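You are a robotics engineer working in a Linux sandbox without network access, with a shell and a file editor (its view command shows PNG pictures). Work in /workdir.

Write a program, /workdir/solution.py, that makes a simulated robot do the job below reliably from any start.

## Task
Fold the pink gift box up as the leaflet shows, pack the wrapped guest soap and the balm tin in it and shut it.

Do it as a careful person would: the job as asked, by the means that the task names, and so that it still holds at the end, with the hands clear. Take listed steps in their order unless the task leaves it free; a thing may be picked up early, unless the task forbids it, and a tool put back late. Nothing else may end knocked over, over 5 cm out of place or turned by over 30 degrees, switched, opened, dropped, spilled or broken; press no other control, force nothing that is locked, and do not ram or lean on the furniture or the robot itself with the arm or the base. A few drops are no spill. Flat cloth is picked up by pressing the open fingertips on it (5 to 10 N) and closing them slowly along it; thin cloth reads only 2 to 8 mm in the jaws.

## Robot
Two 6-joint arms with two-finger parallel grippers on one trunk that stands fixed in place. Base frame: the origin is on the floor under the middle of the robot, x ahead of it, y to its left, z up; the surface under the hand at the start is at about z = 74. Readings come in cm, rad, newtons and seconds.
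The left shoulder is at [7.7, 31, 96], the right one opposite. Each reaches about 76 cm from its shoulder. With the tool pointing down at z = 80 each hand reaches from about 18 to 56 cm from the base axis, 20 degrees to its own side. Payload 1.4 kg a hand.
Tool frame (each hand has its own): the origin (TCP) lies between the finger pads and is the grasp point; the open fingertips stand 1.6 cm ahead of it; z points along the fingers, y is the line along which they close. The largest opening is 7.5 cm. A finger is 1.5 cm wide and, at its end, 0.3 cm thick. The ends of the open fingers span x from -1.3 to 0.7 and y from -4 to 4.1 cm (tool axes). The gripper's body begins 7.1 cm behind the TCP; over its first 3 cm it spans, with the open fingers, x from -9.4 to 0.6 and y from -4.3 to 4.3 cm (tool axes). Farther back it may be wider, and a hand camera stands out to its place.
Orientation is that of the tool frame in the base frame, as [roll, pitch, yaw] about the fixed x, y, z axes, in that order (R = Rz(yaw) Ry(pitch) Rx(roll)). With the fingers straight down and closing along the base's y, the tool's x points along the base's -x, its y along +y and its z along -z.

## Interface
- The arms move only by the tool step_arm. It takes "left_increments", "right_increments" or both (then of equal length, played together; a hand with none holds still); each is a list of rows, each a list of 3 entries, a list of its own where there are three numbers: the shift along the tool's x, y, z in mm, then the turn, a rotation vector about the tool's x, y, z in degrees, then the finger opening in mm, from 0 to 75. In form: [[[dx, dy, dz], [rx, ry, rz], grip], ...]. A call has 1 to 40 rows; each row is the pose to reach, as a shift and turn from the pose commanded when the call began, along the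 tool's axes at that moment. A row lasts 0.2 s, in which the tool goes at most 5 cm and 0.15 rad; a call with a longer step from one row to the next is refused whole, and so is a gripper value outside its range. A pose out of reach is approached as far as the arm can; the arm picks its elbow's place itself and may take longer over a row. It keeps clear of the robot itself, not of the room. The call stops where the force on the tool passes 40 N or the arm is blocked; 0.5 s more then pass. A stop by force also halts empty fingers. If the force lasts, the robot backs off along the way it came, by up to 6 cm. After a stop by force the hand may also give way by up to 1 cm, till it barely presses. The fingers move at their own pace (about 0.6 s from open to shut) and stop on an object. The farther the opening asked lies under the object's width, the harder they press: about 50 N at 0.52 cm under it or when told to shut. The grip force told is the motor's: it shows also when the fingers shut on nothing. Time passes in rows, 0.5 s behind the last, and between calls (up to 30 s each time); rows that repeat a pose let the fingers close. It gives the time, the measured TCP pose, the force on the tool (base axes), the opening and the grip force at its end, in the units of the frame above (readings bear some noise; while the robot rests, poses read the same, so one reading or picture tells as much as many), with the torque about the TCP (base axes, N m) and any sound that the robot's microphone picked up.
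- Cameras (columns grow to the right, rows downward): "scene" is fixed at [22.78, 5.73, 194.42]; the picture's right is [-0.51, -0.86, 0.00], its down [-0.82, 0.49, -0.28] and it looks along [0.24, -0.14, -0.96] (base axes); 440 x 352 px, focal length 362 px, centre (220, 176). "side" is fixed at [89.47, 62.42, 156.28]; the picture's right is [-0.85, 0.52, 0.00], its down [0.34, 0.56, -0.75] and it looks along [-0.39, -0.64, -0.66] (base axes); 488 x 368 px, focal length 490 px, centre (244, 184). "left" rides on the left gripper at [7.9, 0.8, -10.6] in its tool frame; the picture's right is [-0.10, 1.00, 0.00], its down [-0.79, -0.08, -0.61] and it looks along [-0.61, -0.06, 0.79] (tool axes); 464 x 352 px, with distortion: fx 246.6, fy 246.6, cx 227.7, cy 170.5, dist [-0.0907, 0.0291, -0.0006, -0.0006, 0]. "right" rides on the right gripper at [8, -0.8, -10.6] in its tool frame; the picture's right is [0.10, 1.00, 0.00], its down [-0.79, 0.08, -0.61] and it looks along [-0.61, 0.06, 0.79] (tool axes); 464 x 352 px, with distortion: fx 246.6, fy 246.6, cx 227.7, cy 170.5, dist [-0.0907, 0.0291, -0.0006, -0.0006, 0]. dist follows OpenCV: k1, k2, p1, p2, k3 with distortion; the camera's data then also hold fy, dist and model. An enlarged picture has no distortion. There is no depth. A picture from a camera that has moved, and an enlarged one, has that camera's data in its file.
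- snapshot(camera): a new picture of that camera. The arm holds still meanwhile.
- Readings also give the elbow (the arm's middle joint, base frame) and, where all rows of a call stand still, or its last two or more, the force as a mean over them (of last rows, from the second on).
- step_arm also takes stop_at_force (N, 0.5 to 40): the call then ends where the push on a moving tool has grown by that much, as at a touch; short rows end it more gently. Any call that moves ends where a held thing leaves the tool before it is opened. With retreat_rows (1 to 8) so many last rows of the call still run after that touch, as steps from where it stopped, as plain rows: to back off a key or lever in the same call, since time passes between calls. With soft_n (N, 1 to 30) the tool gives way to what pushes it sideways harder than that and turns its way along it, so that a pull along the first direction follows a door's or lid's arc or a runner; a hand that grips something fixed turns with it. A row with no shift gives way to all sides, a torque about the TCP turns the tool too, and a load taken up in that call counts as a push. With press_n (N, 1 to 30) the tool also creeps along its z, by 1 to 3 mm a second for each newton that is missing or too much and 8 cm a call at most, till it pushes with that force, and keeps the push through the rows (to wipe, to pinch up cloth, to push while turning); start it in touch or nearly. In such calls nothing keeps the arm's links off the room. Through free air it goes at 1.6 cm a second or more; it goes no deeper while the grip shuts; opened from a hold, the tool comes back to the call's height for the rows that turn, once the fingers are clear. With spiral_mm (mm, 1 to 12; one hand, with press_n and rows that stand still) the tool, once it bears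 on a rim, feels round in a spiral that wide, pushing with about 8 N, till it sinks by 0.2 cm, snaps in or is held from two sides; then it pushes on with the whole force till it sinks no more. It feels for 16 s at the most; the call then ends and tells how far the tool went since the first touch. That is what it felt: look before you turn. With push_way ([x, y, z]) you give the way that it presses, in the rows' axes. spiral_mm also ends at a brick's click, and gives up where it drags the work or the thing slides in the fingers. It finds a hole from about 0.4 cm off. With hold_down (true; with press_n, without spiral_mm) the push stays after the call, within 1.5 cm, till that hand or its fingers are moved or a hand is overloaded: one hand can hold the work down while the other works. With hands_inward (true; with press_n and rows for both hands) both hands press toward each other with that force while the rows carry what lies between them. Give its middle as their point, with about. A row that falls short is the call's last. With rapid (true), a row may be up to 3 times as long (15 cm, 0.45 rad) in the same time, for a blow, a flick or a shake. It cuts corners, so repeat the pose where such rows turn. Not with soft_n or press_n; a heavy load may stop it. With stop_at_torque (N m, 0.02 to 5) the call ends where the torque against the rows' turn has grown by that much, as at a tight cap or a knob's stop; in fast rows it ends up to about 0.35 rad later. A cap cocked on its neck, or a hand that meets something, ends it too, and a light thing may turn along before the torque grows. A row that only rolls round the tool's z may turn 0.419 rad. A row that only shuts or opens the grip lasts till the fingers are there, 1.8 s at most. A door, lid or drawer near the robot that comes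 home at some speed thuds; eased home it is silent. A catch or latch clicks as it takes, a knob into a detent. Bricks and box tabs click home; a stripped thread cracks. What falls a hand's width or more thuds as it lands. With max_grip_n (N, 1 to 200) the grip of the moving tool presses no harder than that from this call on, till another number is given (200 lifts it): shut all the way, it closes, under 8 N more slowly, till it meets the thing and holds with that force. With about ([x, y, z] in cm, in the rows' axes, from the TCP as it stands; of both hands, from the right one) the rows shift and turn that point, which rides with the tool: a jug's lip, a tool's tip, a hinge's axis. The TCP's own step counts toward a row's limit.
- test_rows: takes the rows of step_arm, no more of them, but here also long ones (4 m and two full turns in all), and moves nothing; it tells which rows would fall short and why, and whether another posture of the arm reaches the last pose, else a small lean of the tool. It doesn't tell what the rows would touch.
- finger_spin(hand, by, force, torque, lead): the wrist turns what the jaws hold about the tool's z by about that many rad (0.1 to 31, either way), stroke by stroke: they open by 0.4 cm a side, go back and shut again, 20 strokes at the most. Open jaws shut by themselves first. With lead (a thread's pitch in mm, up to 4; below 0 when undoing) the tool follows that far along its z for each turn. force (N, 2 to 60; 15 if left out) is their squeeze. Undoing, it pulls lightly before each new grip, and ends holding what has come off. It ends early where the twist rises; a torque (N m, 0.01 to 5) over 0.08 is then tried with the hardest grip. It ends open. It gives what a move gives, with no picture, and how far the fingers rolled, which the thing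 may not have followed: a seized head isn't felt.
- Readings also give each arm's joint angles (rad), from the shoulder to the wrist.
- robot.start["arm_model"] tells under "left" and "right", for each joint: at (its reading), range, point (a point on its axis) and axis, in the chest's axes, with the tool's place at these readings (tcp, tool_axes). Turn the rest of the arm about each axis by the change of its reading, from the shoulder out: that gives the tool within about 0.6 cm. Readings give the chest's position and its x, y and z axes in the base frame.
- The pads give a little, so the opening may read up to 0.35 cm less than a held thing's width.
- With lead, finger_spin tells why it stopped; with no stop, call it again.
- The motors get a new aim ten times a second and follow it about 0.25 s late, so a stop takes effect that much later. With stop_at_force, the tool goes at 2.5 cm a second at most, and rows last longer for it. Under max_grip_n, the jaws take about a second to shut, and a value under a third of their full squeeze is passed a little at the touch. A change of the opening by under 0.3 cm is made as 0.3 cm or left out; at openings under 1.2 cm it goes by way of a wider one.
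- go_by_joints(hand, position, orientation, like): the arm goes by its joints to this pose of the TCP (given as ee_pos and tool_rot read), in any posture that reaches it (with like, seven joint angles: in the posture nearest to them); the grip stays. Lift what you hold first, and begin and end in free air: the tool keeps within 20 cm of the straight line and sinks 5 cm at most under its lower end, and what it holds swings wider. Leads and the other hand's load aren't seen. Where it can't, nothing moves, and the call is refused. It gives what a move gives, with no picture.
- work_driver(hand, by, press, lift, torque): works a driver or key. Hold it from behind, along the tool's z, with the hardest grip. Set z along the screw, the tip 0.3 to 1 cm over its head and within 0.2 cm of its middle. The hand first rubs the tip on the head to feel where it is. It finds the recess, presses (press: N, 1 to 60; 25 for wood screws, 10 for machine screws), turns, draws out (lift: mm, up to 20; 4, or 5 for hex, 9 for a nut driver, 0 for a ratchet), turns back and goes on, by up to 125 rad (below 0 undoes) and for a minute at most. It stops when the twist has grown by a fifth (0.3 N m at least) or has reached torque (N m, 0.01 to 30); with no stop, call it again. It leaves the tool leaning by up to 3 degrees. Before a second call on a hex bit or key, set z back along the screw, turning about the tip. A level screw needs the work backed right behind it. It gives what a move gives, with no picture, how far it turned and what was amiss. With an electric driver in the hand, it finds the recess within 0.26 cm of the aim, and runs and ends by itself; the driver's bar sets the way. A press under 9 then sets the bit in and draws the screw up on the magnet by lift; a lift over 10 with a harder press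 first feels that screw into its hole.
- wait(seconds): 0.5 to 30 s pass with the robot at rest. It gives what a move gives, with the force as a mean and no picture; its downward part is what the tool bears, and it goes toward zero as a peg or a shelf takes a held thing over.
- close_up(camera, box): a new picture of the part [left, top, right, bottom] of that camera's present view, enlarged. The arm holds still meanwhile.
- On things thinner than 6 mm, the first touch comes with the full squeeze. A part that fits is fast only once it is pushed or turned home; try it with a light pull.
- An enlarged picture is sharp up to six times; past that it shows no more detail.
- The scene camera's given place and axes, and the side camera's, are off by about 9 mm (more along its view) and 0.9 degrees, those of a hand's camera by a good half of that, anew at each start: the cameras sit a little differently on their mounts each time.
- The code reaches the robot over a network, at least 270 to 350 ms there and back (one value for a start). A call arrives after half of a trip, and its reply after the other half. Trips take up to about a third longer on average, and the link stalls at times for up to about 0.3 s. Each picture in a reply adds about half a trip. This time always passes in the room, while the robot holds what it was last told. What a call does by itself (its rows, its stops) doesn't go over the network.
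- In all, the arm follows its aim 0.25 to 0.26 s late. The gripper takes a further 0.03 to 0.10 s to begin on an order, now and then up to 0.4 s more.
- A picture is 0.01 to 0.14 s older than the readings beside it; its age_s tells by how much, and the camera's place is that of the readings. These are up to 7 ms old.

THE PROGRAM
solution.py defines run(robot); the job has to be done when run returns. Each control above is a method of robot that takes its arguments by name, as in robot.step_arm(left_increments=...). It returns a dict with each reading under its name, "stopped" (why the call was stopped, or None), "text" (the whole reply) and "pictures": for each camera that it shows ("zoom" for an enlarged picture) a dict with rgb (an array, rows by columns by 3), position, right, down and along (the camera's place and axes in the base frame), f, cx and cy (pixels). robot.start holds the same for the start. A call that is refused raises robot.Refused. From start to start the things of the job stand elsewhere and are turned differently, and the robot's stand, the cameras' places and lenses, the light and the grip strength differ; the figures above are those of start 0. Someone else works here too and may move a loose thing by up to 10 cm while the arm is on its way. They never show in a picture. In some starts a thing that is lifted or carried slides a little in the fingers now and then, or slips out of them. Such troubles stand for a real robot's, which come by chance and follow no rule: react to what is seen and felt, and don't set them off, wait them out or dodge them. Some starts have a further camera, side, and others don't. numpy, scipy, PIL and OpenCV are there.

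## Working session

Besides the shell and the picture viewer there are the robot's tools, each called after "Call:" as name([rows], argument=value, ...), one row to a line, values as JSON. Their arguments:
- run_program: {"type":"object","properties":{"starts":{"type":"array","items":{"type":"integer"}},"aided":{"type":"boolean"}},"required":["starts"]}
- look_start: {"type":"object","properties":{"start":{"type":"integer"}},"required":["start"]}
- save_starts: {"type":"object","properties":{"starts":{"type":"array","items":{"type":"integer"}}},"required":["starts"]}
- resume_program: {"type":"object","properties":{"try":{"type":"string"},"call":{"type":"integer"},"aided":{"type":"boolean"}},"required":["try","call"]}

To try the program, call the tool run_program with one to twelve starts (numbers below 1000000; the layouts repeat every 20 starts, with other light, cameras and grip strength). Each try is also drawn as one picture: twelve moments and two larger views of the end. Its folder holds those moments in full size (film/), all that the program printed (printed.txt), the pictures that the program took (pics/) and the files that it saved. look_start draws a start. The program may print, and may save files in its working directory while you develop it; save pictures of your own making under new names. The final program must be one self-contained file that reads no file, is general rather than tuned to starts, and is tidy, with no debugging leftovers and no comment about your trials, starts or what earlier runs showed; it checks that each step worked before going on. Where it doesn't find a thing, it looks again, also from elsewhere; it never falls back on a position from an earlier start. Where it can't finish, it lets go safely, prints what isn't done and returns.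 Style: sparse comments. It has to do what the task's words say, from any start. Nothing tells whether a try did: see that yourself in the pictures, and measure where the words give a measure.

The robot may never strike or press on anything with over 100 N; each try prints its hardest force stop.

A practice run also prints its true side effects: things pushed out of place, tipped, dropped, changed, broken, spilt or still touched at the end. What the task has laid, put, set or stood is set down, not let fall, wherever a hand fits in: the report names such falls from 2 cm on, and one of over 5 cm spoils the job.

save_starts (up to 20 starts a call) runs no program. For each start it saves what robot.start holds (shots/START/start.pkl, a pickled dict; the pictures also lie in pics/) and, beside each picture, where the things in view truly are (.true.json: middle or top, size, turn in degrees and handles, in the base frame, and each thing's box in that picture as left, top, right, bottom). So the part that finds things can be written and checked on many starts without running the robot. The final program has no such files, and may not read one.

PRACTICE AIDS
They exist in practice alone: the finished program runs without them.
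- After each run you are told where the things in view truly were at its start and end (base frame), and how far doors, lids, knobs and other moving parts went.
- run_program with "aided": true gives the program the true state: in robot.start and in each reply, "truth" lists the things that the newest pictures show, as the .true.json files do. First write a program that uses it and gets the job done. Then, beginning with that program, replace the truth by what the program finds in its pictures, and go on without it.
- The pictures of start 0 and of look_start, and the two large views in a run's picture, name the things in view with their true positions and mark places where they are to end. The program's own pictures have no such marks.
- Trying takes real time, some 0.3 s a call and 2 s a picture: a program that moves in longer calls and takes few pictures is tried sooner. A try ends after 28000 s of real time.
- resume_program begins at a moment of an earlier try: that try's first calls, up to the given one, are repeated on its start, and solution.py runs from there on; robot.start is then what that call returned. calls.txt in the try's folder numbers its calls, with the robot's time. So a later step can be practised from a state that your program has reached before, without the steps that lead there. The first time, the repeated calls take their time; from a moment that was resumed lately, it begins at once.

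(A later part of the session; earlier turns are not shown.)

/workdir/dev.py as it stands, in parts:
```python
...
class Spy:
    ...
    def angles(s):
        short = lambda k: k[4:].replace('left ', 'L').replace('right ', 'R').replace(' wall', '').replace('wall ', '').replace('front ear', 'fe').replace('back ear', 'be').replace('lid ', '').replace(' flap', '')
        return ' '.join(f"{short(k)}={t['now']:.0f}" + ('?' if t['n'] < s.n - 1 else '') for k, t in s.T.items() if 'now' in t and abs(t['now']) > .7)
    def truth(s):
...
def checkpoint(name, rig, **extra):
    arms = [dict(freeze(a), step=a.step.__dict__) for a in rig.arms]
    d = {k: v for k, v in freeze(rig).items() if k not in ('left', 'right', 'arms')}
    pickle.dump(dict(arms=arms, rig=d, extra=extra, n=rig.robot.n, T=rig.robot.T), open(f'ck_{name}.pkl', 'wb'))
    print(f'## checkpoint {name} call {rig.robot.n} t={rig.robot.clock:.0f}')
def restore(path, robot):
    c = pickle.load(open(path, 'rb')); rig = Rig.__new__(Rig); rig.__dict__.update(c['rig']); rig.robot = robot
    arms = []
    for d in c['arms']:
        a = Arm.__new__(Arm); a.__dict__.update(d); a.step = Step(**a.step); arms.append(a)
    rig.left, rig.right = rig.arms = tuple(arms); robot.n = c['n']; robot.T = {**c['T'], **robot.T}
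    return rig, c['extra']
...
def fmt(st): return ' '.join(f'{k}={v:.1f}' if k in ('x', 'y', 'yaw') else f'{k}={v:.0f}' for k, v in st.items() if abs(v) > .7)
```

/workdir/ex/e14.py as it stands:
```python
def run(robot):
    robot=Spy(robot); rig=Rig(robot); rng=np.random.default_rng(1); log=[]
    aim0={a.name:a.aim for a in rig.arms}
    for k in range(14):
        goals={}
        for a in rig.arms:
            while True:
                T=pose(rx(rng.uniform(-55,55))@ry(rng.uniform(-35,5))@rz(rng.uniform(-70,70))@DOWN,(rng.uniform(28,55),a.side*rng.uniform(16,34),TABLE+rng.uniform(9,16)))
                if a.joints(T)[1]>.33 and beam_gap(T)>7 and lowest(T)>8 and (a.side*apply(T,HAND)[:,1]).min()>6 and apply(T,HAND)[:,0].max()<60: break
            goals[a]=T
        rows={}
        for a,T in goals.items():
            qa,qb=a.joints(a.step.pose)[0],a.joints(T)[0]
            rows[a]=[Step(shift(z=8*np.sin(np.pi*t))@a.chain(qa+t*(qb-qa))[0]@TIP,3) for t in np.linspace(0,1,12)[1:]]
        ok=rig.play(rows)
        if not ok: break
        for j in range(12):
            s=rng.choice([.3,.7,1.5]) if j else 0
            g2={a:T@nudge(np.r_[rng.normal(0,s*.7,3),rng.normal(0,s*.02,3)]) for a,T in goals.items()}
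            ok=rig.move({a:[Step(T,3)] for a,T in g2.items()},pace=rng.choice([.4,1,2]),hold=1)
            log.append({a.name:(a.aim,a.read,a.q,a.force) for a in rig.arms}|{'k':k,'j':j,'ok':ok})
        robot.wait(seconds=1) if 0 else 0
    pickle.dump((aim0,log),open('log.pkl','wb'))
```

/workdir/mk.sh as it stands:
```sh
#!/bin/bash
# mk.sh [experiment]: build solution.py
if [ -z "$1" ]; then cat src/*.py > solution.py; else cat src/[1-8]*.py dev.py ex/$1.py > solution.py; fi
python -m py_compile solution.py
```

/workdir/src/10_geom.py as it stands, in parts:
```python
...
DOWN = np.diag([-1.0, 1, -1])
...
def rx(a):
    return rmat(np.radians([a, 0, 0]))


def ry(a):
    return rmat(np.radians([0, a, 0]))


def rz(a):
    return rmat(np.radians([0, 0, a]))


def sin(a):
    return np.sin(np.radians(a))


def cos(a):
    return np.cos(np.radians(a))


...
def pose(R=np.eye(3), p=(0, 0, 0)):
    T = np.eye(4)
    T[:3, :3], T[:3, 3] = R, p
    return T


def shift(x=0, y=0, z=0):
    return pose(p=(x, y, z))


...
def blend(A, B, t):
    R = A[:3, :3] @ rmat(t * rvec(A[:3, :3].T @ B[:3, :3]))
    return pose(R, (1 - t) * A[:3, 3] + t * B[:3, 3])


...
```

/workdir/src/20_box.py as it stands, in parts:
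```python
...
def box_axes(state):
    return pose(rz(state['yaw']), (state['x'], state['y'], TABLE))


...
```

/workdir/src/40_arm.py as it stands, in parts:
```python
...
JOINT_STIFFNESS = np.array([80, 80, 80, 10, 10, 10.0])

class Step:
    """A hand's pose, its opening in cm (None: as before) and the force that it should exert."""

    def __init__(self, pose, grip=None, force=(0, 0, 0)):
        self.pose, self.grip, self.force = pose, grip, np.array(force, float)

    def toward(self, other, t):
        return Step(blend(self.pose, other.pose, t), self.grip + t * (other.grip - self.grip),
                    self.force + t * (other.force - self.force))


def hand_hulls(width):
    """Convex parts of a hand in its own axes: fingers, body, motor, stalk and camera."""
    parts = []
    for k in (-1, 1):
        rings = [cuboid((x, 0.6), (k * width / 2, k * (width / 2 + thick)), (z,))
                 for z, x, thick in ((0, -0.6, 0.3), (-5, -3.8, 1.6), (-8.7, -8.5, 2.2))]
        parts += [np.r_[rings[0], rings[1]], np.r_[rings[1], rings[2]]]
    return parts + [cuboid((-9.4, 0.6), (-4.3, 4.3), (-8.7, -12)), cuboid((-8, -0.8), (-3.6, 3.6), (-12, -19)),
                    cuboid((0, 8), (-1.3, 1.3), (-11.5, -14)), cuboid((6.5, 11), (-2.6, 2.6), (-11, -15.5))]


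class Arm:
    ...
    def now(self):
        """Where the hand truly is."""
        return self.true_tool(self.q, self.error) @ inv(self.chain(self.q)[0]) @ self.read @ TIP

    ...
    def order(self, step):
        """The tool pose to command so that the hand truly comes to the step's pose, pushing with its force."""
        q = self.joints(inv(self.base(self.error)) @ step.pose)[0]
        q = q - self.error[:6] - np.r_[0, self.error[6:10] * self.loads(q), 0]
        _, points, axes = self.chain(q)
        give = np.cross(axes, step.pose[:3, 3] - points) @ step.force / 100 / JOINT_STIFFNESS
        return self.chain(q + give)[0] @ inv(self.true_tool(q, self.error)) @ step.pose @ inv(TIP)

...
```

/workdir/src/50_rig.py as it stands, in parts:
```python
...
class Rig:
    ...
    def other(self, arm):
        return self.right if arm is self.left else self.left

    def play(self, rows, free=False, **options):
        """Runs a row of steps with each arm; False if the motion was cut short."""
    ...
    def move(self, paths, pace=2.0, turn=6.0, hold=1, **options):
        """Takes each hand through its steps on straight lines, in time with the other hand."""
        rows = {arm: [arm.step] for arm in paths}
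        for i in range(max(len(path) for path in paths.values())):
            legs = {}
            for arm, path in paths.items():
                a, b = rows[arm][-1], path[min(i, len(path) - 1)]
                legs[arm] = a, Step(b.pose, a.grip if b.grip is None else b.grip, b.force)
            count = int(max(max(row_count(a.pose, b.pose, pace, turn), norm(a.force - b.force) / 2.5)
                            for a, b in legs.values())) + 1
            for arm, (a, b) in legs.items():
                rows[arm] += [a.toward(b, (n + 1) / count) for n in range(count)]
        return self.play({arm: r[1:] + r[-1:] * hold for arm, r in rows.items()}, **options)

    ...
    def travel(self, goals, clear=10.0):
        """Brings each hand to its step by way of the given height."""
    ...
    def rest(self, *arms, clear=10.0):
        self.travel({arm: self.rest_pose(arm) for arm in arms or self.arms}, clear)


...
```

```bash
cd /workdir
python - <<'EOF'
s=open('src/40_arm.py').read()
a=s.index("class Step:"); b=s.index("def hand_hulls")
s=s[:a]+'''class Step:
    """A hand's pose, its opening in cm (None: as before), and the force and torque (N cm) that it should exert."""

    def __init__(self, pose, grip=None, force=(0, 0, 0), torque=(0, 0, 0)):
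        self.pose, self.grip, self.force, self.torque = pose, grip, np.array(force, float), np.array(torque, float)

    def toward(self, other, t):
        return Step(blend(self.pose, other.pose, t), self.grip + t * (other.grip - self.grip),
                    self.force + t * (other.force - self.force), self.torque + t * (other.torque - self.torque))

    def push(self, force, point):
        """The same step with a further force, exerted at that point."""
        return Step(self.pose, self.grip, self.force + force, self.torque + np.cross(point - self.pose[:3, 3], force))

    def placed(self, T):
        return Step(T @ self.pose, self.grip, T[:3, :3] @ self.force, T[:3, :3] @ self.torque)


'''+s[b:]
s=s.replace("give = np.cross(axes, step.pose[:3, 3] - points) @ step.force / 100 / JOINT_STIFFNESS","give = (np.cross(axes, step.pose[:3, 3] - points) @ step.force + axes @ step.torque) / 100 / JOINT_STIFFNESS")
open('src/40_arm.py','w').write(s)
s=open('src/50_rig.py').read()
s=s.replace("b.grip, b.force)","b.grip, b.force, b.torque)")
open('src/50_rig.py','w').write(s)
EOF
cat > ex/e15.py <<'EOF'
def run(robot):
    robot=Spy(robot); rig,ex=restore('/workdir/runs/015_start4/ck_drag.pkl',robot)
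    L,R=rig.arms; box=robot.box(); B=box_axes(box); rig.rest(L)
    H=B@shift(23.3); D=6.1; flip=1; arm=R
    V=lambda x,z: np.array([x,0,z],float)
    def S(p,tilt,grip,lean=0,finger=0): return Step(pose(ry(tilt)@rx(flip*lean)@rz(90*flip)@DOWN,p)@shift(y=finger*flip*grip/2),grip)
    def go(steps,**k): return rig.move({arm:[s.placed(H) for s in steps]},**k)
    def show(t):
        T=inv(H)@arm.now(); print(t,T[:3,3],'tilt %.1f w %.2f'%(np.degrees(np.arctan2(-T[0,2],-T[2,2])),arm.width),robot.angles(),fmt(robot.box())[:24])
    rig.travel({arm:S(V(D+1,2),8,7.5,0,1).placed(H)})
    a0=S(V(D+1,.05),8,7.5,0,1); a1=S(V(D-.1,.05),8,7.5,0,1); a2=S(V(D-.1,.02),2.3,7.5,0,1)
    go([a0,a0.push(V(0,-2),V(D+1,0)),a1.push(V(-1.5,-2),V(D,0)),a2.push(V(0,-3),V(D,0))],pace=.5); show('in')
    P=V(D-7.6,.3); N=18
    def pry(a,grip,ft=None):
        n=V(-sin(a),cos(a)); E=V(D*cos(a)-.1,.15+D*sin(a))-.13*n; d=E-P
        s=S((P+E)/2,-np.degrees(np.arctan2(d[2],d[0])),grip)
        return s.push(V(0,-N),P).push((4.5*min(1,a/14) if ft is None else ft)*n,E)
    go([pry(0,7.5,-3)],pace=.5); show('press')
    rig.play({arm:[pry(0,0,-3).placed(H)]*6},max_grip_n=8); show('squeeze')
    for a in (10,20,30,45):
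        go([pry(a,0)],pace=.5,turn=3,max_grip_n=8); show(a)
    s=pry(45,7.5); rig.play({arm:[Step(s.pose,7.5,(0,0,-3)).placed(H)]*3},max_grip_n=200)
    go([Step(shift(1.5,0,2)@s.pose,7.5)]); show('free')
    checkpoint('pry',rig,box=box)
    if robot.truth()['tuck']<8: return
    box=robot.box(); H=box_axes(box)@shift(23.3); lean=15
    rig.move({arm:[S(V(D+2,4),20,4,5).placed(H),S(V(D+2,.6),50,2.5,lean,1).placed(H)]}); show('before')
    go([S(V(D-1.6,.45),50,2.5,lean,1)],pace=.6); show('under')
    def turn(a,grip=0,m=1):
        s=S(V((D-1.8)*cos(a),.15+(D-1.8)*sin(a)),90-a,grip,lean).push(V(0,-4*abs(m)),V(0,0)); s.torque+=(0,-27*m,0); return s
    go([turn(36,0,0)],pace=.4,hold=4); show('pinch')
    for a in (40,60,90,120,140,150,158):
        go([turn(a)],pace=1); show(a)
    robot.snapshot(camera='side')
    go([turn(a,0,(a-88)/62) for a in (140,115,88)],pace=1); show('back')
    go([turn(88,3,0),Step(shift(z=5)@turn(88).pose,3)]); show('rest')
    checkpoint('tuck',rig,box=box)
EOF
./mk.sh e15
```

```text
(no output)
```

Call:
resume_program(try="015_start4", call=45, aided=true)

```text
start 4: the program ran to its end; ended at 124 s after 11 calls; force stops 0; side effects: none; picture: runs/030_start4/film.png
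truly, at the start (base frame, cm): pink gift box middle [32.2, -17.3, 74.1], turned -93.0 degrees; wrapped guest soap middle [43.8, 26.1, 75.4], turned -95.0 degrees; pink gift box inside top [32.6, -17.4, 74.3], turned -93.0 degrees; balm tin middle [43.0, 16.8, 75.3], turned -95.0 degrees; pink gift box back wall middle [41.2, -17.8, 74.1], turned to -0.0 degrees (shut 90.0, open 0.0); pink gift box left inner wall middle [33.1, 2.3, 74.1], turned to 0.0 degrees (shut 90.0, open 0.0); pink gift box left wall top middle [32.9, -1.4, 74.1], turned to 0.0 degrees (shut 90.0, open 0.0); pink gift box left back ear middle [41.6, -6.8, 74.1], turned to 0.0 degrees (shut 90.0, open 0.0); pink gift box left outer wall middle [32.7, -5.1, 74.1], turned to -0.0 degrees (shut 90.0, open 0.0); pink gift box front wall middle [23.1, -16.9, 74.1], turned to -0.0 degrees (shut 90.0, open 0.0); pink gift box right back ear middle [40.5, -28.8, 74.1], turned to 0.0 degrees (shut 90.0, open 0.0); pink gift box right outer wall middle [31.6, -29.6, 74.1], turned to -0.0 degrees (shut 90.0, open 0.0); pink gift box lid middle [50.1, -18.2, 74.1], turned to -0.0 degrees (shut 90.0, open 0.0); pink gift box left front ear middle [23.8, -5.9, 74.1], turned to -0.0 degrees (shut 90.0, open 0.0); pink gift box left lid wing middle [50.6, -8.0, 74.1], turned to 0.0 degrees (shut 90.0, open 0.0); bamboo tray middle [43.4, 22.0, 74.6], turned -95.0 degrees
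truly, at the end (base frame, cm): pink gift box middle [37.1, -17.8, 74.2], turned -180.0 degrees; wrapped guest soap middle [43.8, 26.1, 75.4], turned -95.0 degrees; pink gift box inside top [37.1, -18.2, 74.3], turned -180.0 degrees; balm tin middle [43.0, 16.8, 75.3], turned -95.0 degrees; pink gift box tuck flap middle [37.2, -44.2, 74.2], turned to 1.7 degrees (shut 90.0, open 0.0); pink gift box lid middle [37.2, -35.7, 74.2], turned to 0.0 degrees (shut 90.0, open 0.0); pink gift box right lid wing middle [26.9, -35.8, 74.2], turned to 0.2 degrees (shut 90.0, open 0.0); pink gift box left lid wing middle [47.4, -35.6, 74.2], turned to 0.2 degrees (shut 90.0, open 0.0); pink gift box back wall middle [37.1, -26.8, 74.2], turned to -0.0 degrees (shut 90.0, open 0.0); pink gift box right back ear middle [26.1, -26.7, 74.2], turned to 0.1 degrees (shut 90.0, open 0.0); pink gift box left back ear middle [48.1, -26.6, 74.2], turned to 0.1 degrees (shut 90.0, open 0.0); pink gift box right outer wall middle [24.8, -17.8, 74.2], turned to 0.0 degrees (shut 90.0, open 0.0); pink gift box left outer wall middle [49.3, -17.7, 74.2], turned to 0.0 degrees (shut 90.0, open 0.0); pink gift box right wall top middle [21.1, -17.9, 74.2], turned to 0.0 degrees (shut 90.0, open 0.0); pink gift box left wall top middle [53.0, -17.7, 74.2], turned to 0.0 degrees (shut 90.0, open 0.0); pink gift box right inner wall middle [17.4, -17.9, 74.2], turned to -0.0 degrees (shut 90.0, open 0.0)
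truly, parts that move: pink gift box back wall turns from 90 (shut) to 0 (open) degrees: -0 at the start, -0 to -0 on the way, -0 at the end; pink gift box left inner wall turns from 90 (shut) to 0 (open) degrees: 0 at the start, 0 to 0 on the way, 0 at the end; pink gift box left wall top turns from 90 (shut) to 0 (open) degrees: 0 at the start, 0 to 0 on the way, 0 at the end; pink gift box left back ear turns from 90 (shut) to 0 (open) degrees: 0 at the start, 0 to 0.1 on the way, 0.1 at the end; pink gift box left outer wall turns from 90 (shut) to 0 (open) degrees: -0 at the start, -0 to -0 on the way, 0 at the end; pink gift box front wall turns from 90 (shut) to 0 (open) degrees: -0 at the start, -0 to 0.1 on the way, 0.1 at the end; pink gift box right back ear turns from 90 (shut) to 0 (open) degrees: 0 at the start, 0 to 0.1 on the way, 0.1 at the end; pink gift box right outer wall turns from 90 (shut) to 0 (open) degrees: -0 at the start, -0 to -0 on the way, 0 at the end
in [ 2.85 -0.01  0.17] tilt 1.3 w 7.48  x=37.6 y=-17.0 yaw=-88.6
press [ 2.97 -0.05  0.1 ] tilt 0.5 w 7.49  x=37.6 y=-17.0 yaw=-88.6
squeeze [ 2.78 -0.07  0.08] tilt 0.8 w 7.02  x=37.7 y=-17.1 yaw=-88.6
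10 [ 2.7  -0.06  0.66] tilt -7.5 w 7.00 tuck=10 x=37.7 y=-17.1 yaw=-88.6
20 [ 1.83 -0.03  0.73] tilt -14.4 w 3.94 tuck=2 x=37.7 y=-17.6 yaw=-88.6
30 [ 0.89 -0.05  0.32] tilt -20.6 w 0.00 tuck=2 x=37.7 y=-18.5 yaw=-88.7
45 [ 0.26 -0.11  0.25] tilt -31.8 w 0.00 tuck=2 x=37.7 y=-18.1 yaw=-88.9
free [ 3.17 -0.45  4.13] tilt -36.5 w 7.50 tuck=2 x=37.7 y=-17.3 yaw=-89.1
## checkpoint pry call 56 t=124
```

```bash
cd /workdir && cat > ex/e15.py <<'EOF'
def run(robot):
    robot=Spy(robot); rig,ex=restore('/workdir/runs/015_start4/ck_drag.pkl',robot)
    L,R=rig.arms; rig.rest(L); arm=R
    V=lambda x,z: np.array([x,0,z],float)
    for name,H0,D,flip,G,N,ft0 in (('tuck',shift(23.3),6.1,1,12,22,4.3),('front',shift(-5.65,-4)@pose(rz(180)),6.8,-1,16,26,4.5),('wingL',shift(18.9,7.7)@pose(rz(90)),5.85,1,10,18,3)):
        box=robot.box(); H=box_axes(box)@H0
        def S(p,tilt,grip,lean=0,finger=0): return Step(pose(ry(tilt)@rx(flip*lean)@rz(90*flip)@DOWN,p)@shift(y=finger*flip*grip/2),grip)
        def go(steps,**k): return rig.move({arm:[s.placed(H) for s in steps]},**k)
        def show(t):
            T=inv(H)@arm.now(); print(t,T[:3,3],'tilt %.1f w %.2f'%(np.degrees(np.arctan2(-T[0,2],-T[2,2])),arm.width),'%.1f'%robot.truth()[name],robot.last['right_gripper_force'])
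        rig.travel({arm:S(V(D+.7,2),8,7.5,0,1).placed(H)})
        a0=S(V(D+.7,.05),8,7.5,0,1); a1=S(V(D-.2,.05),8,7.5,0,1); a2=S(V(D-.2,.02),2.3,7.5,0,1)
        go([a0,a0.push(V(0,-1.5),V(D+1,0)),a1.push(V(-2,-1.5),V(D,0)),a2.push(V(-1,-3),V(D,0))],pace=.5); show('in')
        P=V(D-7.6,.3)
        def pry(a,grip,ft=None):
            n=V(-sin(a),cos(a)); E=V(D*cos(a)-.1,.15+D*sin(a))-.13*n; d=E-P
            s=S((P+E)/2,-np.degrees(np.arctan2(d[2],d[0])),grip)
            return s.push(V(0,-N),P).push((ft0*min(1,a/14) if ft is None else ft)*n,E)
        go([pry(0,7.5,-4)],pace=.5); show('press')
        rig.play({arm:[pry(0,0,-4).placed(H)]*6},max_grip_n=G); show('squeeze')
        for a in (8,13,17,21,30,45):
            go([pry(a,0)],pace=.5,turn=3,max_grip_n=G); show(a)
            if arm.width<5: break
        s=pry(a,7.5); rig.play({arm:[Step(s.pose,7.5,(0,0,-3)).placed(H)]*3},max_grip_n=200)
        go([Step(shift(1.5,0,2)@s.pose,7.5)]); show('free')
    checkpoint('pry',rig,box=box)
EOF
./mk.sh e15
```

```text
(no output)
```

Call:
resume_program(try="015_start4", call=45, aided=true)

```text
start 4: the program ran to its end; ended at 182 s after 34 calls; force stops 0; side effects: none; picture: runs/031_start4/film.png
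truly, at the start (base frame, cm): pink gift box middle [32.2, -17.3, 74.1], turned -93.0 degrees; wrapped guest soap middle [43.8, 26.1, 75.4], turned -95.0 degrees; pink gift box inside top [32.6, -17.4, 74.3], turned -93.0 degrees; balm tin middle [43.0, 16.8, 75.3], turned -95.0 degrees; pink gift box back wall middle [41.2, -17.8, 74.1], turned to -0.0 degrees (shut 90.0, open 0.0); pink gift box left inner wall middle [33.1, 2.3, 74.1], turned to 0.0 degrees (shut 90.0, open 0.0); pink gift box left wall top middle [32.9, -1.4, 74.1], turned to 0.0 degrees (shut 90.0, open 0.0); pink gift box left back ear middle [41.6, -6.8, 74.1], turned to 0.0 degrees (shut 90.0, open 0.0); pink gift box left outer wall middle [32.7, -5.1, 74.1], turned to -0.0 degrees (shut 90.0, open 0.0); pink gift box front wall middle [23.1, -16.9, 74.1], turned to -0.0 degrees (shut 90.0, open 0.0); pink gift box right back ear middle [40.5, -28.8, 74.1], turned to 0.0 degrees (shut 90.0, open 0.0); pink gift box right outer wall middle [31.6, -29.6, 74.1], turned to -0.0 degrees (shut 90.0, open 0.0); pink gift box lid middle [50.1, -18.2, 74.1], turned to -0.0 degrees (shut 90.0, open 0.0); pink gift box left front ear middle [23.8, -5.9, 74.1], turned to -0.0 degrees (shut 90.0, open 0.0); pink gift box left lid wing middle [50.6, -8.0, 74.1], turned to 0.0 degrees (shut 90.0, open 0.0); bamboo tray middle [43.4, 22.0, 74.6], turned -95.0 degrees
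truly, at the end (base frame, cm): pink gift box middle [37.1, -17.9, 74.2], turned -180.0 degrees; wrapped guest soap middle [43.8, 26.1, 75.4], turned -95.0 degrees; pink gift box inside top [37.1, -18.3, 74.3], turned -180.0 degrees; balm tin middle [43.0, 16.8, 75.3], turned -95.0 degrees; pink gift box left lid wing middle [47.4, -35.8, 74.3], turned to 3.9 degrees (shut 90.0, open 0.0); pink gift box left back ear middle [48.1, -26.8, 74.2], turned to 0.2 degrees (shut 90.0, open 0.0); pink gift box lid middle [37.2, -35.9, 74.2], turned to 0.0 degrees (shut 90.0, open 0.0); pink gift box tuck flap middle [37.2, -44.4, 74.3], turned to 3.5 degrees (shut 90.0, open 0.0); pink gift box back wall middle [37.1, -27.0, 74.2], turned to -0.0 degrees (shut 90.0, open 0.0); pink gift box left outer wall middle [49.3, -17.9, 74.2], turned to 0.0 degrees (shut 90.0, open 0.0); pink gift box left wall top middle [53.1, -17.8, 74.2], turned to 0.0 degrees (shut 90.0, open 0.0); pink gift box right lid wing middle [27.0, -35.9, 74.2], turned to 0.2 degrees (shut 90.0, open 0.0); pink gift box left inner wall middle [56.7, -17.8, 74.2], turned to -0.0 degrees (shut 90.0, open 0.0); pink gift box right back ear middle [26.1, -26.9, 74.2], turned to 0.2 degrees (shut 90.0, open 0.0); pink gift box left front ear middle [48.0, -9.0, 74.5], turned to 0.0 degrees (shut 90.0, open 0.0); pink gift box right outer wall middle [24.8, -18.0, 74.2], turned to -0.0 degrees (shut 90.0, open 0.0)
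truly, parts that move: pink gift box back wall turns from 90 (shut) to 0 (open) degrees: -0 at the start, -0.3 to -0 on the way, -0 at the end; pink gift box left inner wall turns from 90 (shut) to 0 (open) degrees: 0 at the start, 0 to 0 on the way, -0 at the end; pink gift box left wall top turns from 90 (shut) to 0 (open) degrees: 0 at the start, 0 to 0 on the way, 0 at the end; pink gift box left back ear turns from 90 (shut) to 0 (open) degrees: 0 at the start, 0 to 0.2 on the way, 0.2 at the end; pink gift box left outer wall turns from 90 (shut) to 0 (open) degrees: -0 at the start, -0 to 0.1 on the way, 0 at the end; pink gift box front wall turns from 90 (shut) to 0 (open) degrees: -0 at the start, -0 to 20.4 on the way, 6.3 at the end; pink gift box right back ear turns from 90 (shut) to 0 (open) degrees: 0 at the start, 0 to 0.2 on the way, 0.2 at the end; pink gift box right outer wall turns from 90 (shut) to 0 (open) degrees: -0 at the start, -0 to 0.4 on the way, -0 at the end
in [ 2.54 -0.    0.12] tilt 1.8 w 7.46 0.1 0.1
press [ 2.73 -0.07  0.01] tilt 1.2 w 7.49 0.2 0.0
squeeze [ 2.67 -0.06  0.01] tilt 1.3 w 7.34 0.2 8.4
8 [ 2.6  -0.06  0.49] tilt -5.6 w 7.32 8.6 7.5
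13 [ 2.6  -0.05  0.78] tilt -9.3 w 7.07 13.0 9.6
17 [ 2.48 -0.03  0.97] tilt -12.5 w 7.06 16.9 8.1
21 [ 1.89 -0.01  0.92] tilt -15.5 w 5.35 3.3 0.0
30 [ 0.98 -0.01  0.73] tilt -20.6 w 2.68 3.3 0.1
free [ 3.73 -0.54  3.52] tilt -23.4 w 7.46 3.4 0.1
in [3.23 0.04 0.12] tilt 1.7 w 7.46 0.1 0.0
press [ 3.33  0.07 -0.04] tilt 1.4 w 7.46 0.1 0.0
squeeze [ 3.17  0.06 -0.04] tilt 1.8 w 7.06 0.1 10.2
8 [3.16 0.07 0.45] tilt -5.2 w 7.03 7.7 17.2
13 [3.   0.03 0.73] tilt -9.3 w 7.00 12.3 14.9
17 [2.91 0.02 0.91] tilt -12.7 w 6.98 15.9 14.5
21 [2.73 0.16 1.09] tilt -16.8 w 6.96 20.4 13.4
30 [ 2.02 -0.04  1.06] tilt -24.2 w 4.43 6.2 0.1
free [4.1  0.53 3.58] tilt -26.3 w 7.50 6.3 0.0
in [ 2.22 -0.09  0.07] tilt 2.2 w 7.48 0.1 0.0
press [ 2.32  0.13 -0.1 ] tilt 1.8 w 7.50 0.3 0.1
squeeze [ 2.26  0.12 -0.06] tilt 1.8 w 7.36 0.4 9.6
8 [2.23 0.   0.39] tilt -4.4 w 7.33 8.5 8.2
13 [2.13 0.02 0.65] tilt -8.2 w 7.30 13.4 5.8
17 [2.17 0.04 0.78] tilt -11.1 w 7.02 16.6 7.2
21 [1.65 0.07 0.76] tilt -13.6 w 5.54 3.9 0.2
30 [0.12 0.18 0.34] tilt -18.1 w 1.56 3.9 0.0
free [2.97 0.07 2.92] tilt -20.5 w 7.50 3.9 0.1
## checkpoint pry call 79 t=182
```

```bash
cd /workdir && python - <<'EOF'
s=open('ex/e15.py').read()
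a=s.index("        rig.play({arm:[pry(0,0,-4)"); b=s.index("        s=pry(a,7.5)")
s=s[:a]+"""        w=7.15
        while True:
            rig.play({arm:[pry(0,w,-4).placed(H)]*2}); show('squeeze')
            if robot.last['right_gripper_force']>6 or w<6.4: break
            w-=.32
        rows=[pry(a,w-.32*sum(a>=g for g in G)) for a in (2,6,10,14,18,22,26,30,34,38,42,46,46)]
        rig.play({arm:[s.placed(H) for s in rows]}); show(46); a=46
"""+s[b:]
s=s.replace("6.1,1,12,22,4.3","6.1,1,(14,30),22,4.3").replace("6.8,-1,16,26,4.5","6.8,-1,(22,),24,4.5").replace("5.85,1,10,18,3","5.85,1,(14,26,38),16,3").replace(",max_grip_n=200","")
open('ex/e15.py','w').write(s)
EOF
./mk.sh e15
```

```text
(no output)
```

Call:
resume_program(try="015_start4", call=45, aided=true)

```text
start 4: the program ran to its end; ended at 149 s after 23 calls; force stops 1, the hardest at 40 N; side effects: none; picture: runs/032_start4/film.png
truly, at the start (base frame, cm): pink gift box middle [32.2, -17.3, 74.1], turned -93.0 degrees; wrapped guest soap middle [43.8, 26.1, 75.4], turned -95.0 degrees; pink gift box inside top [32.6, -17.4, 74.3], turned -93.0 degrees; balm tin middle [43.0, 16.8, 75.3], turned -95.0 degrees; pink gift box back wall middle [41.2, -17.8, 74.1], turned to -0.0 degrees (shut 90.0, open 0.0); pink gift box left inner wall middle [33.1, 2.3, 74.1], turned to 0.0 degrees (shut 90.0, open 0.0); pink gift box left wall top middle [32.9, -1.4, 74.1], turned to 0.0 degrees (shut 90.0, open 0.0); pink gift box left back ear middle [41.6, -6.8, 74.1], turned to 0.0 degrees (shut 90.0, open 0.0); pink gift box left outer wall middle [32.7, -5.1, 74.1], turned to -0.0 degrees (shut 90.0, open 0.0); pink gift box front wall middle [23.1, -16.9, 74.1],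 turned to -0.0 degrees (shut 90.0, open 0.0); pink gift box right back ear middle [40.5, -28.8, 74.1], turned to 0.0 degrees (shut 90.0, open 0.0); pink gift box right outer wall middle [31.6, -29.6, 74.1], turned to -0.0 degrees (shut 90.0, open 0.0); pink gift box lid middle [50.1, -18.2, 74.1], turned to -0.0 degrees (shut 90.0, open 0.0); pink gift box left front ear middle [23.8, -5.9, 74.1], turned to -0.0 degrees (shut 90.0, open 0.0); pink gift box left lid wing middle [50.6, -8.0, 74.1], turned to 0.0 degrees (shut 90.0, open 0.0); bamboo tray middle [43.4, 22.0, 74.6], turned -95.0 degrees
truly, at the end (base frame, cm): pink gift box middle [37.0, -17.7, 74.2], turned 180.0 degrees; wrapped guest soap middle [43.8, 26.1, 75.4], turned -95.0 degrees; pink gift box inside top [37.0, -18.1, 74.3], turned 180.0 degrees; balm tin middle [43.0, 16.8, 75.3], turned -95.0 degrees; pink gift box left lid wing middle [47.2, -35.7, 74.2], turned to 0.7 degrees (shut 90.0, open 0.0); pink gift box lid middle [37.0, -35.7, 74.2], turned to 0.0 degrees (shut 90.0, open 0.0); pink gift box left back ear middle [48.0, -26.7, 74.2], turned to 0.2 degrees (shut 90.0, open 0.0); pink gift box tuck flap middle [36.9, -44.2, 74.2], turned to 0.8 degrees (shut 90.0, open 0.0); pink gift box back wall middle [37.0, -26.8, 74.2], turned to -0.0 degrees (shut 90.0, open 0.0); pink gift box left outer wall middle [49.3, -17.8, 74.2], turned to 0.0 degrees (shut 90.0, open 0.0); pink gift box right lid wing middle [26.8, -35.6, 74.2], turned to 0.1 degrees (shut 90.0, open 0.0); pink gift box left wall top middle [53.0, -17.8, 74.2], turned to 0.0 degrees (shut 90.0, open 0.0); pink gift box left inner wall middle [56.7, -17.8, 74.2], turned to 0.0 degrees (shut 90.0, open 0.0); pink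 gift box right back ear middle [26.0, -26.6, 74.2], turned to 0.1 degrees (shut 90.0, open 0.0); pink gift box left front ear middle [48.1, -8.9, 74.2], turned to 0.0 degrees (shut 90.0, open 0.0); pink gift box right outer wall middle [24.8, -17.7, 74.2], turned to -0.0 degrees (shut 90.0, open 0.0)
truly, parts that move: pink gift box back wall turns from 90 (shut) to 0 (open) degrees: -0 at the start, -0.1 to -0 on the way, -0 at the end; pink gift box left inner wall turns from 90 (shut) to 0 (open) degrees: 0 at the start, 0 to 0 on the way, 0 at the end; pink gift box left wall top turns from 90 (shut) to 0 (open) degrees: 0 at the start, 0 to 0 on the way, 0 at the end; pink gift box left back ear turns from 90 (shut) to 0 (open) degrees: 0 at the start, 0 to 0.2 on the way, 0.2 at the end; pink gift box left outer wall turns from 90 (shut) to 0 (open) degrees: -0 at the start, -0 to 0.1 on the way, 0 at the end; pink gift box front wall turns from 90 (shut) to 0 (open) degrees: -0 at the start, -0 to 0.2 on the way, 0.1 at the end; pink gift box right back ear turns from 90 (shut) to 0 (open) degrees: 0 at the start, 0 to 0.1 on the way, 0.1 at the end; pink gift box right outer wall turns from 90 (shut) to 0 (open) degrees: -0 at the start, -0 to 0.2 on the way, -0 at the end
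in [ 2.4  -0.09  0.13] tilt 1.9 w 7.49 0.1 0.1
press [ 2.56 -0.15  0.02] tilt 1.3 w 7.50 0.2 0.1
squeeze [ 2.51 -0.16  0.01] tilt 1.5 w 7.37 0.2 9.5
46 [ 1.37 -0.03  2.09] tilt -35.7 w 6.42 0.8 0.1
free [ 3.24 -0.37  4.44] tilt -37.3 w 7.50 0.8 0.1
in [3.3  0.02 0.12] tilt 1.9 w 7.48 0.1 0.0
press [ 3.38  0.04 -0.03] tilt 1.5 w 7.50 0.1 0.0
squeeze [ 3.26  0.05 -0.05] tilt 1.8 w 7.22 0.1 1.3
squeeze [ 3.26  0.04 -0.05] tilt 1.9 w 7.07 0.2 15.0
   [59] >> stops so far: 1, the hardest at 40 N
   [59] >> stopped in row 7 (right hand): the force on the tool passed its limit at 40 N (the readings are from after the stop); the commanded pose is now the measured one
46 [3.16 0.19 1.2 ] tilt -13.8 w 6.53 0.1 0.0
   [60] >> stops so far: 1, the hardest at 40 N
   [61] >> stops so far: 1, the hardest at 40 N
free [3.4  0.07 4.25] tilt -40.5 w 7.50 0.1 0.1
   [62] >> stops so far: 1, the hardest at 40 N
   [63] >> stops so far: 1, the hardest at 40 N
in [ 2.21 -0.01  0.11] tilt 2.2 w 7.48 0.1 0.1
   [64] >> stops so far: 1, the hardest at 40 N
press [ 2.32  0.07 -0.08] tilt 1.8 w 7.50 0.2 0.1
   [65] >> stops so far: 1, the hardest at 40 N
squeeze [ 2.26  0.08 -0.08] tilt 2.0 w 7.36 0.1 10.5
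   [66] >> stops so far: 1, the hardest at 40 N
46 [0.91 0.14 1.62] tilt -33.5 w 6.10 0.7 0.0
   [67] >> stops so far: 1, the hardest at 40 N
   [68] >> stops so far: 1, the hardest at 40 N
free [ 2.38 -0.09  3.95] tilt -33.9 w 7.50 0.7 0.0
## checkpoint pry call 68 t=149
```

```bash
cd /workdir && ls && wc -l src/*.py dev.py ex/*.py
```

```text
__pycache__
box0.py
cal.pkl
ck
dbg.py
dev.py
env.py
ex
geo.py
kin0.py
lib0.py
mk.sh
mont.py
pics
rect.py
runs
shots
solution.py
src
start0
t1.py
t10.py
t2.py
t3.py
t4.py
t5.py
t6.py
t7.py
t8.py
t9.py
v
vis0.py
   83 src/10_geom.py
   91 src/20_box.py
  199 src/30_vision.py
  144 src/40_arm.py
  241 src/50_rig.py
   27 src/60_bench.py
   55 dev.py
   13 ex/e1.py
   16 ex/e10.py
   34 ex/e11.py
   34 ex/e12.py
   22 ex/e13.py
   23 ex/e14.py
   29 ex/e15.py
   21 ex/e2.py
   34 ex/e3.py
   42 ex/e4.py
   28 ex/e5.py
   21 ex/e6.py
   16 ex/e7.py
    9 ex/e8.py
   45 ex/e9.py
 1227 total
```

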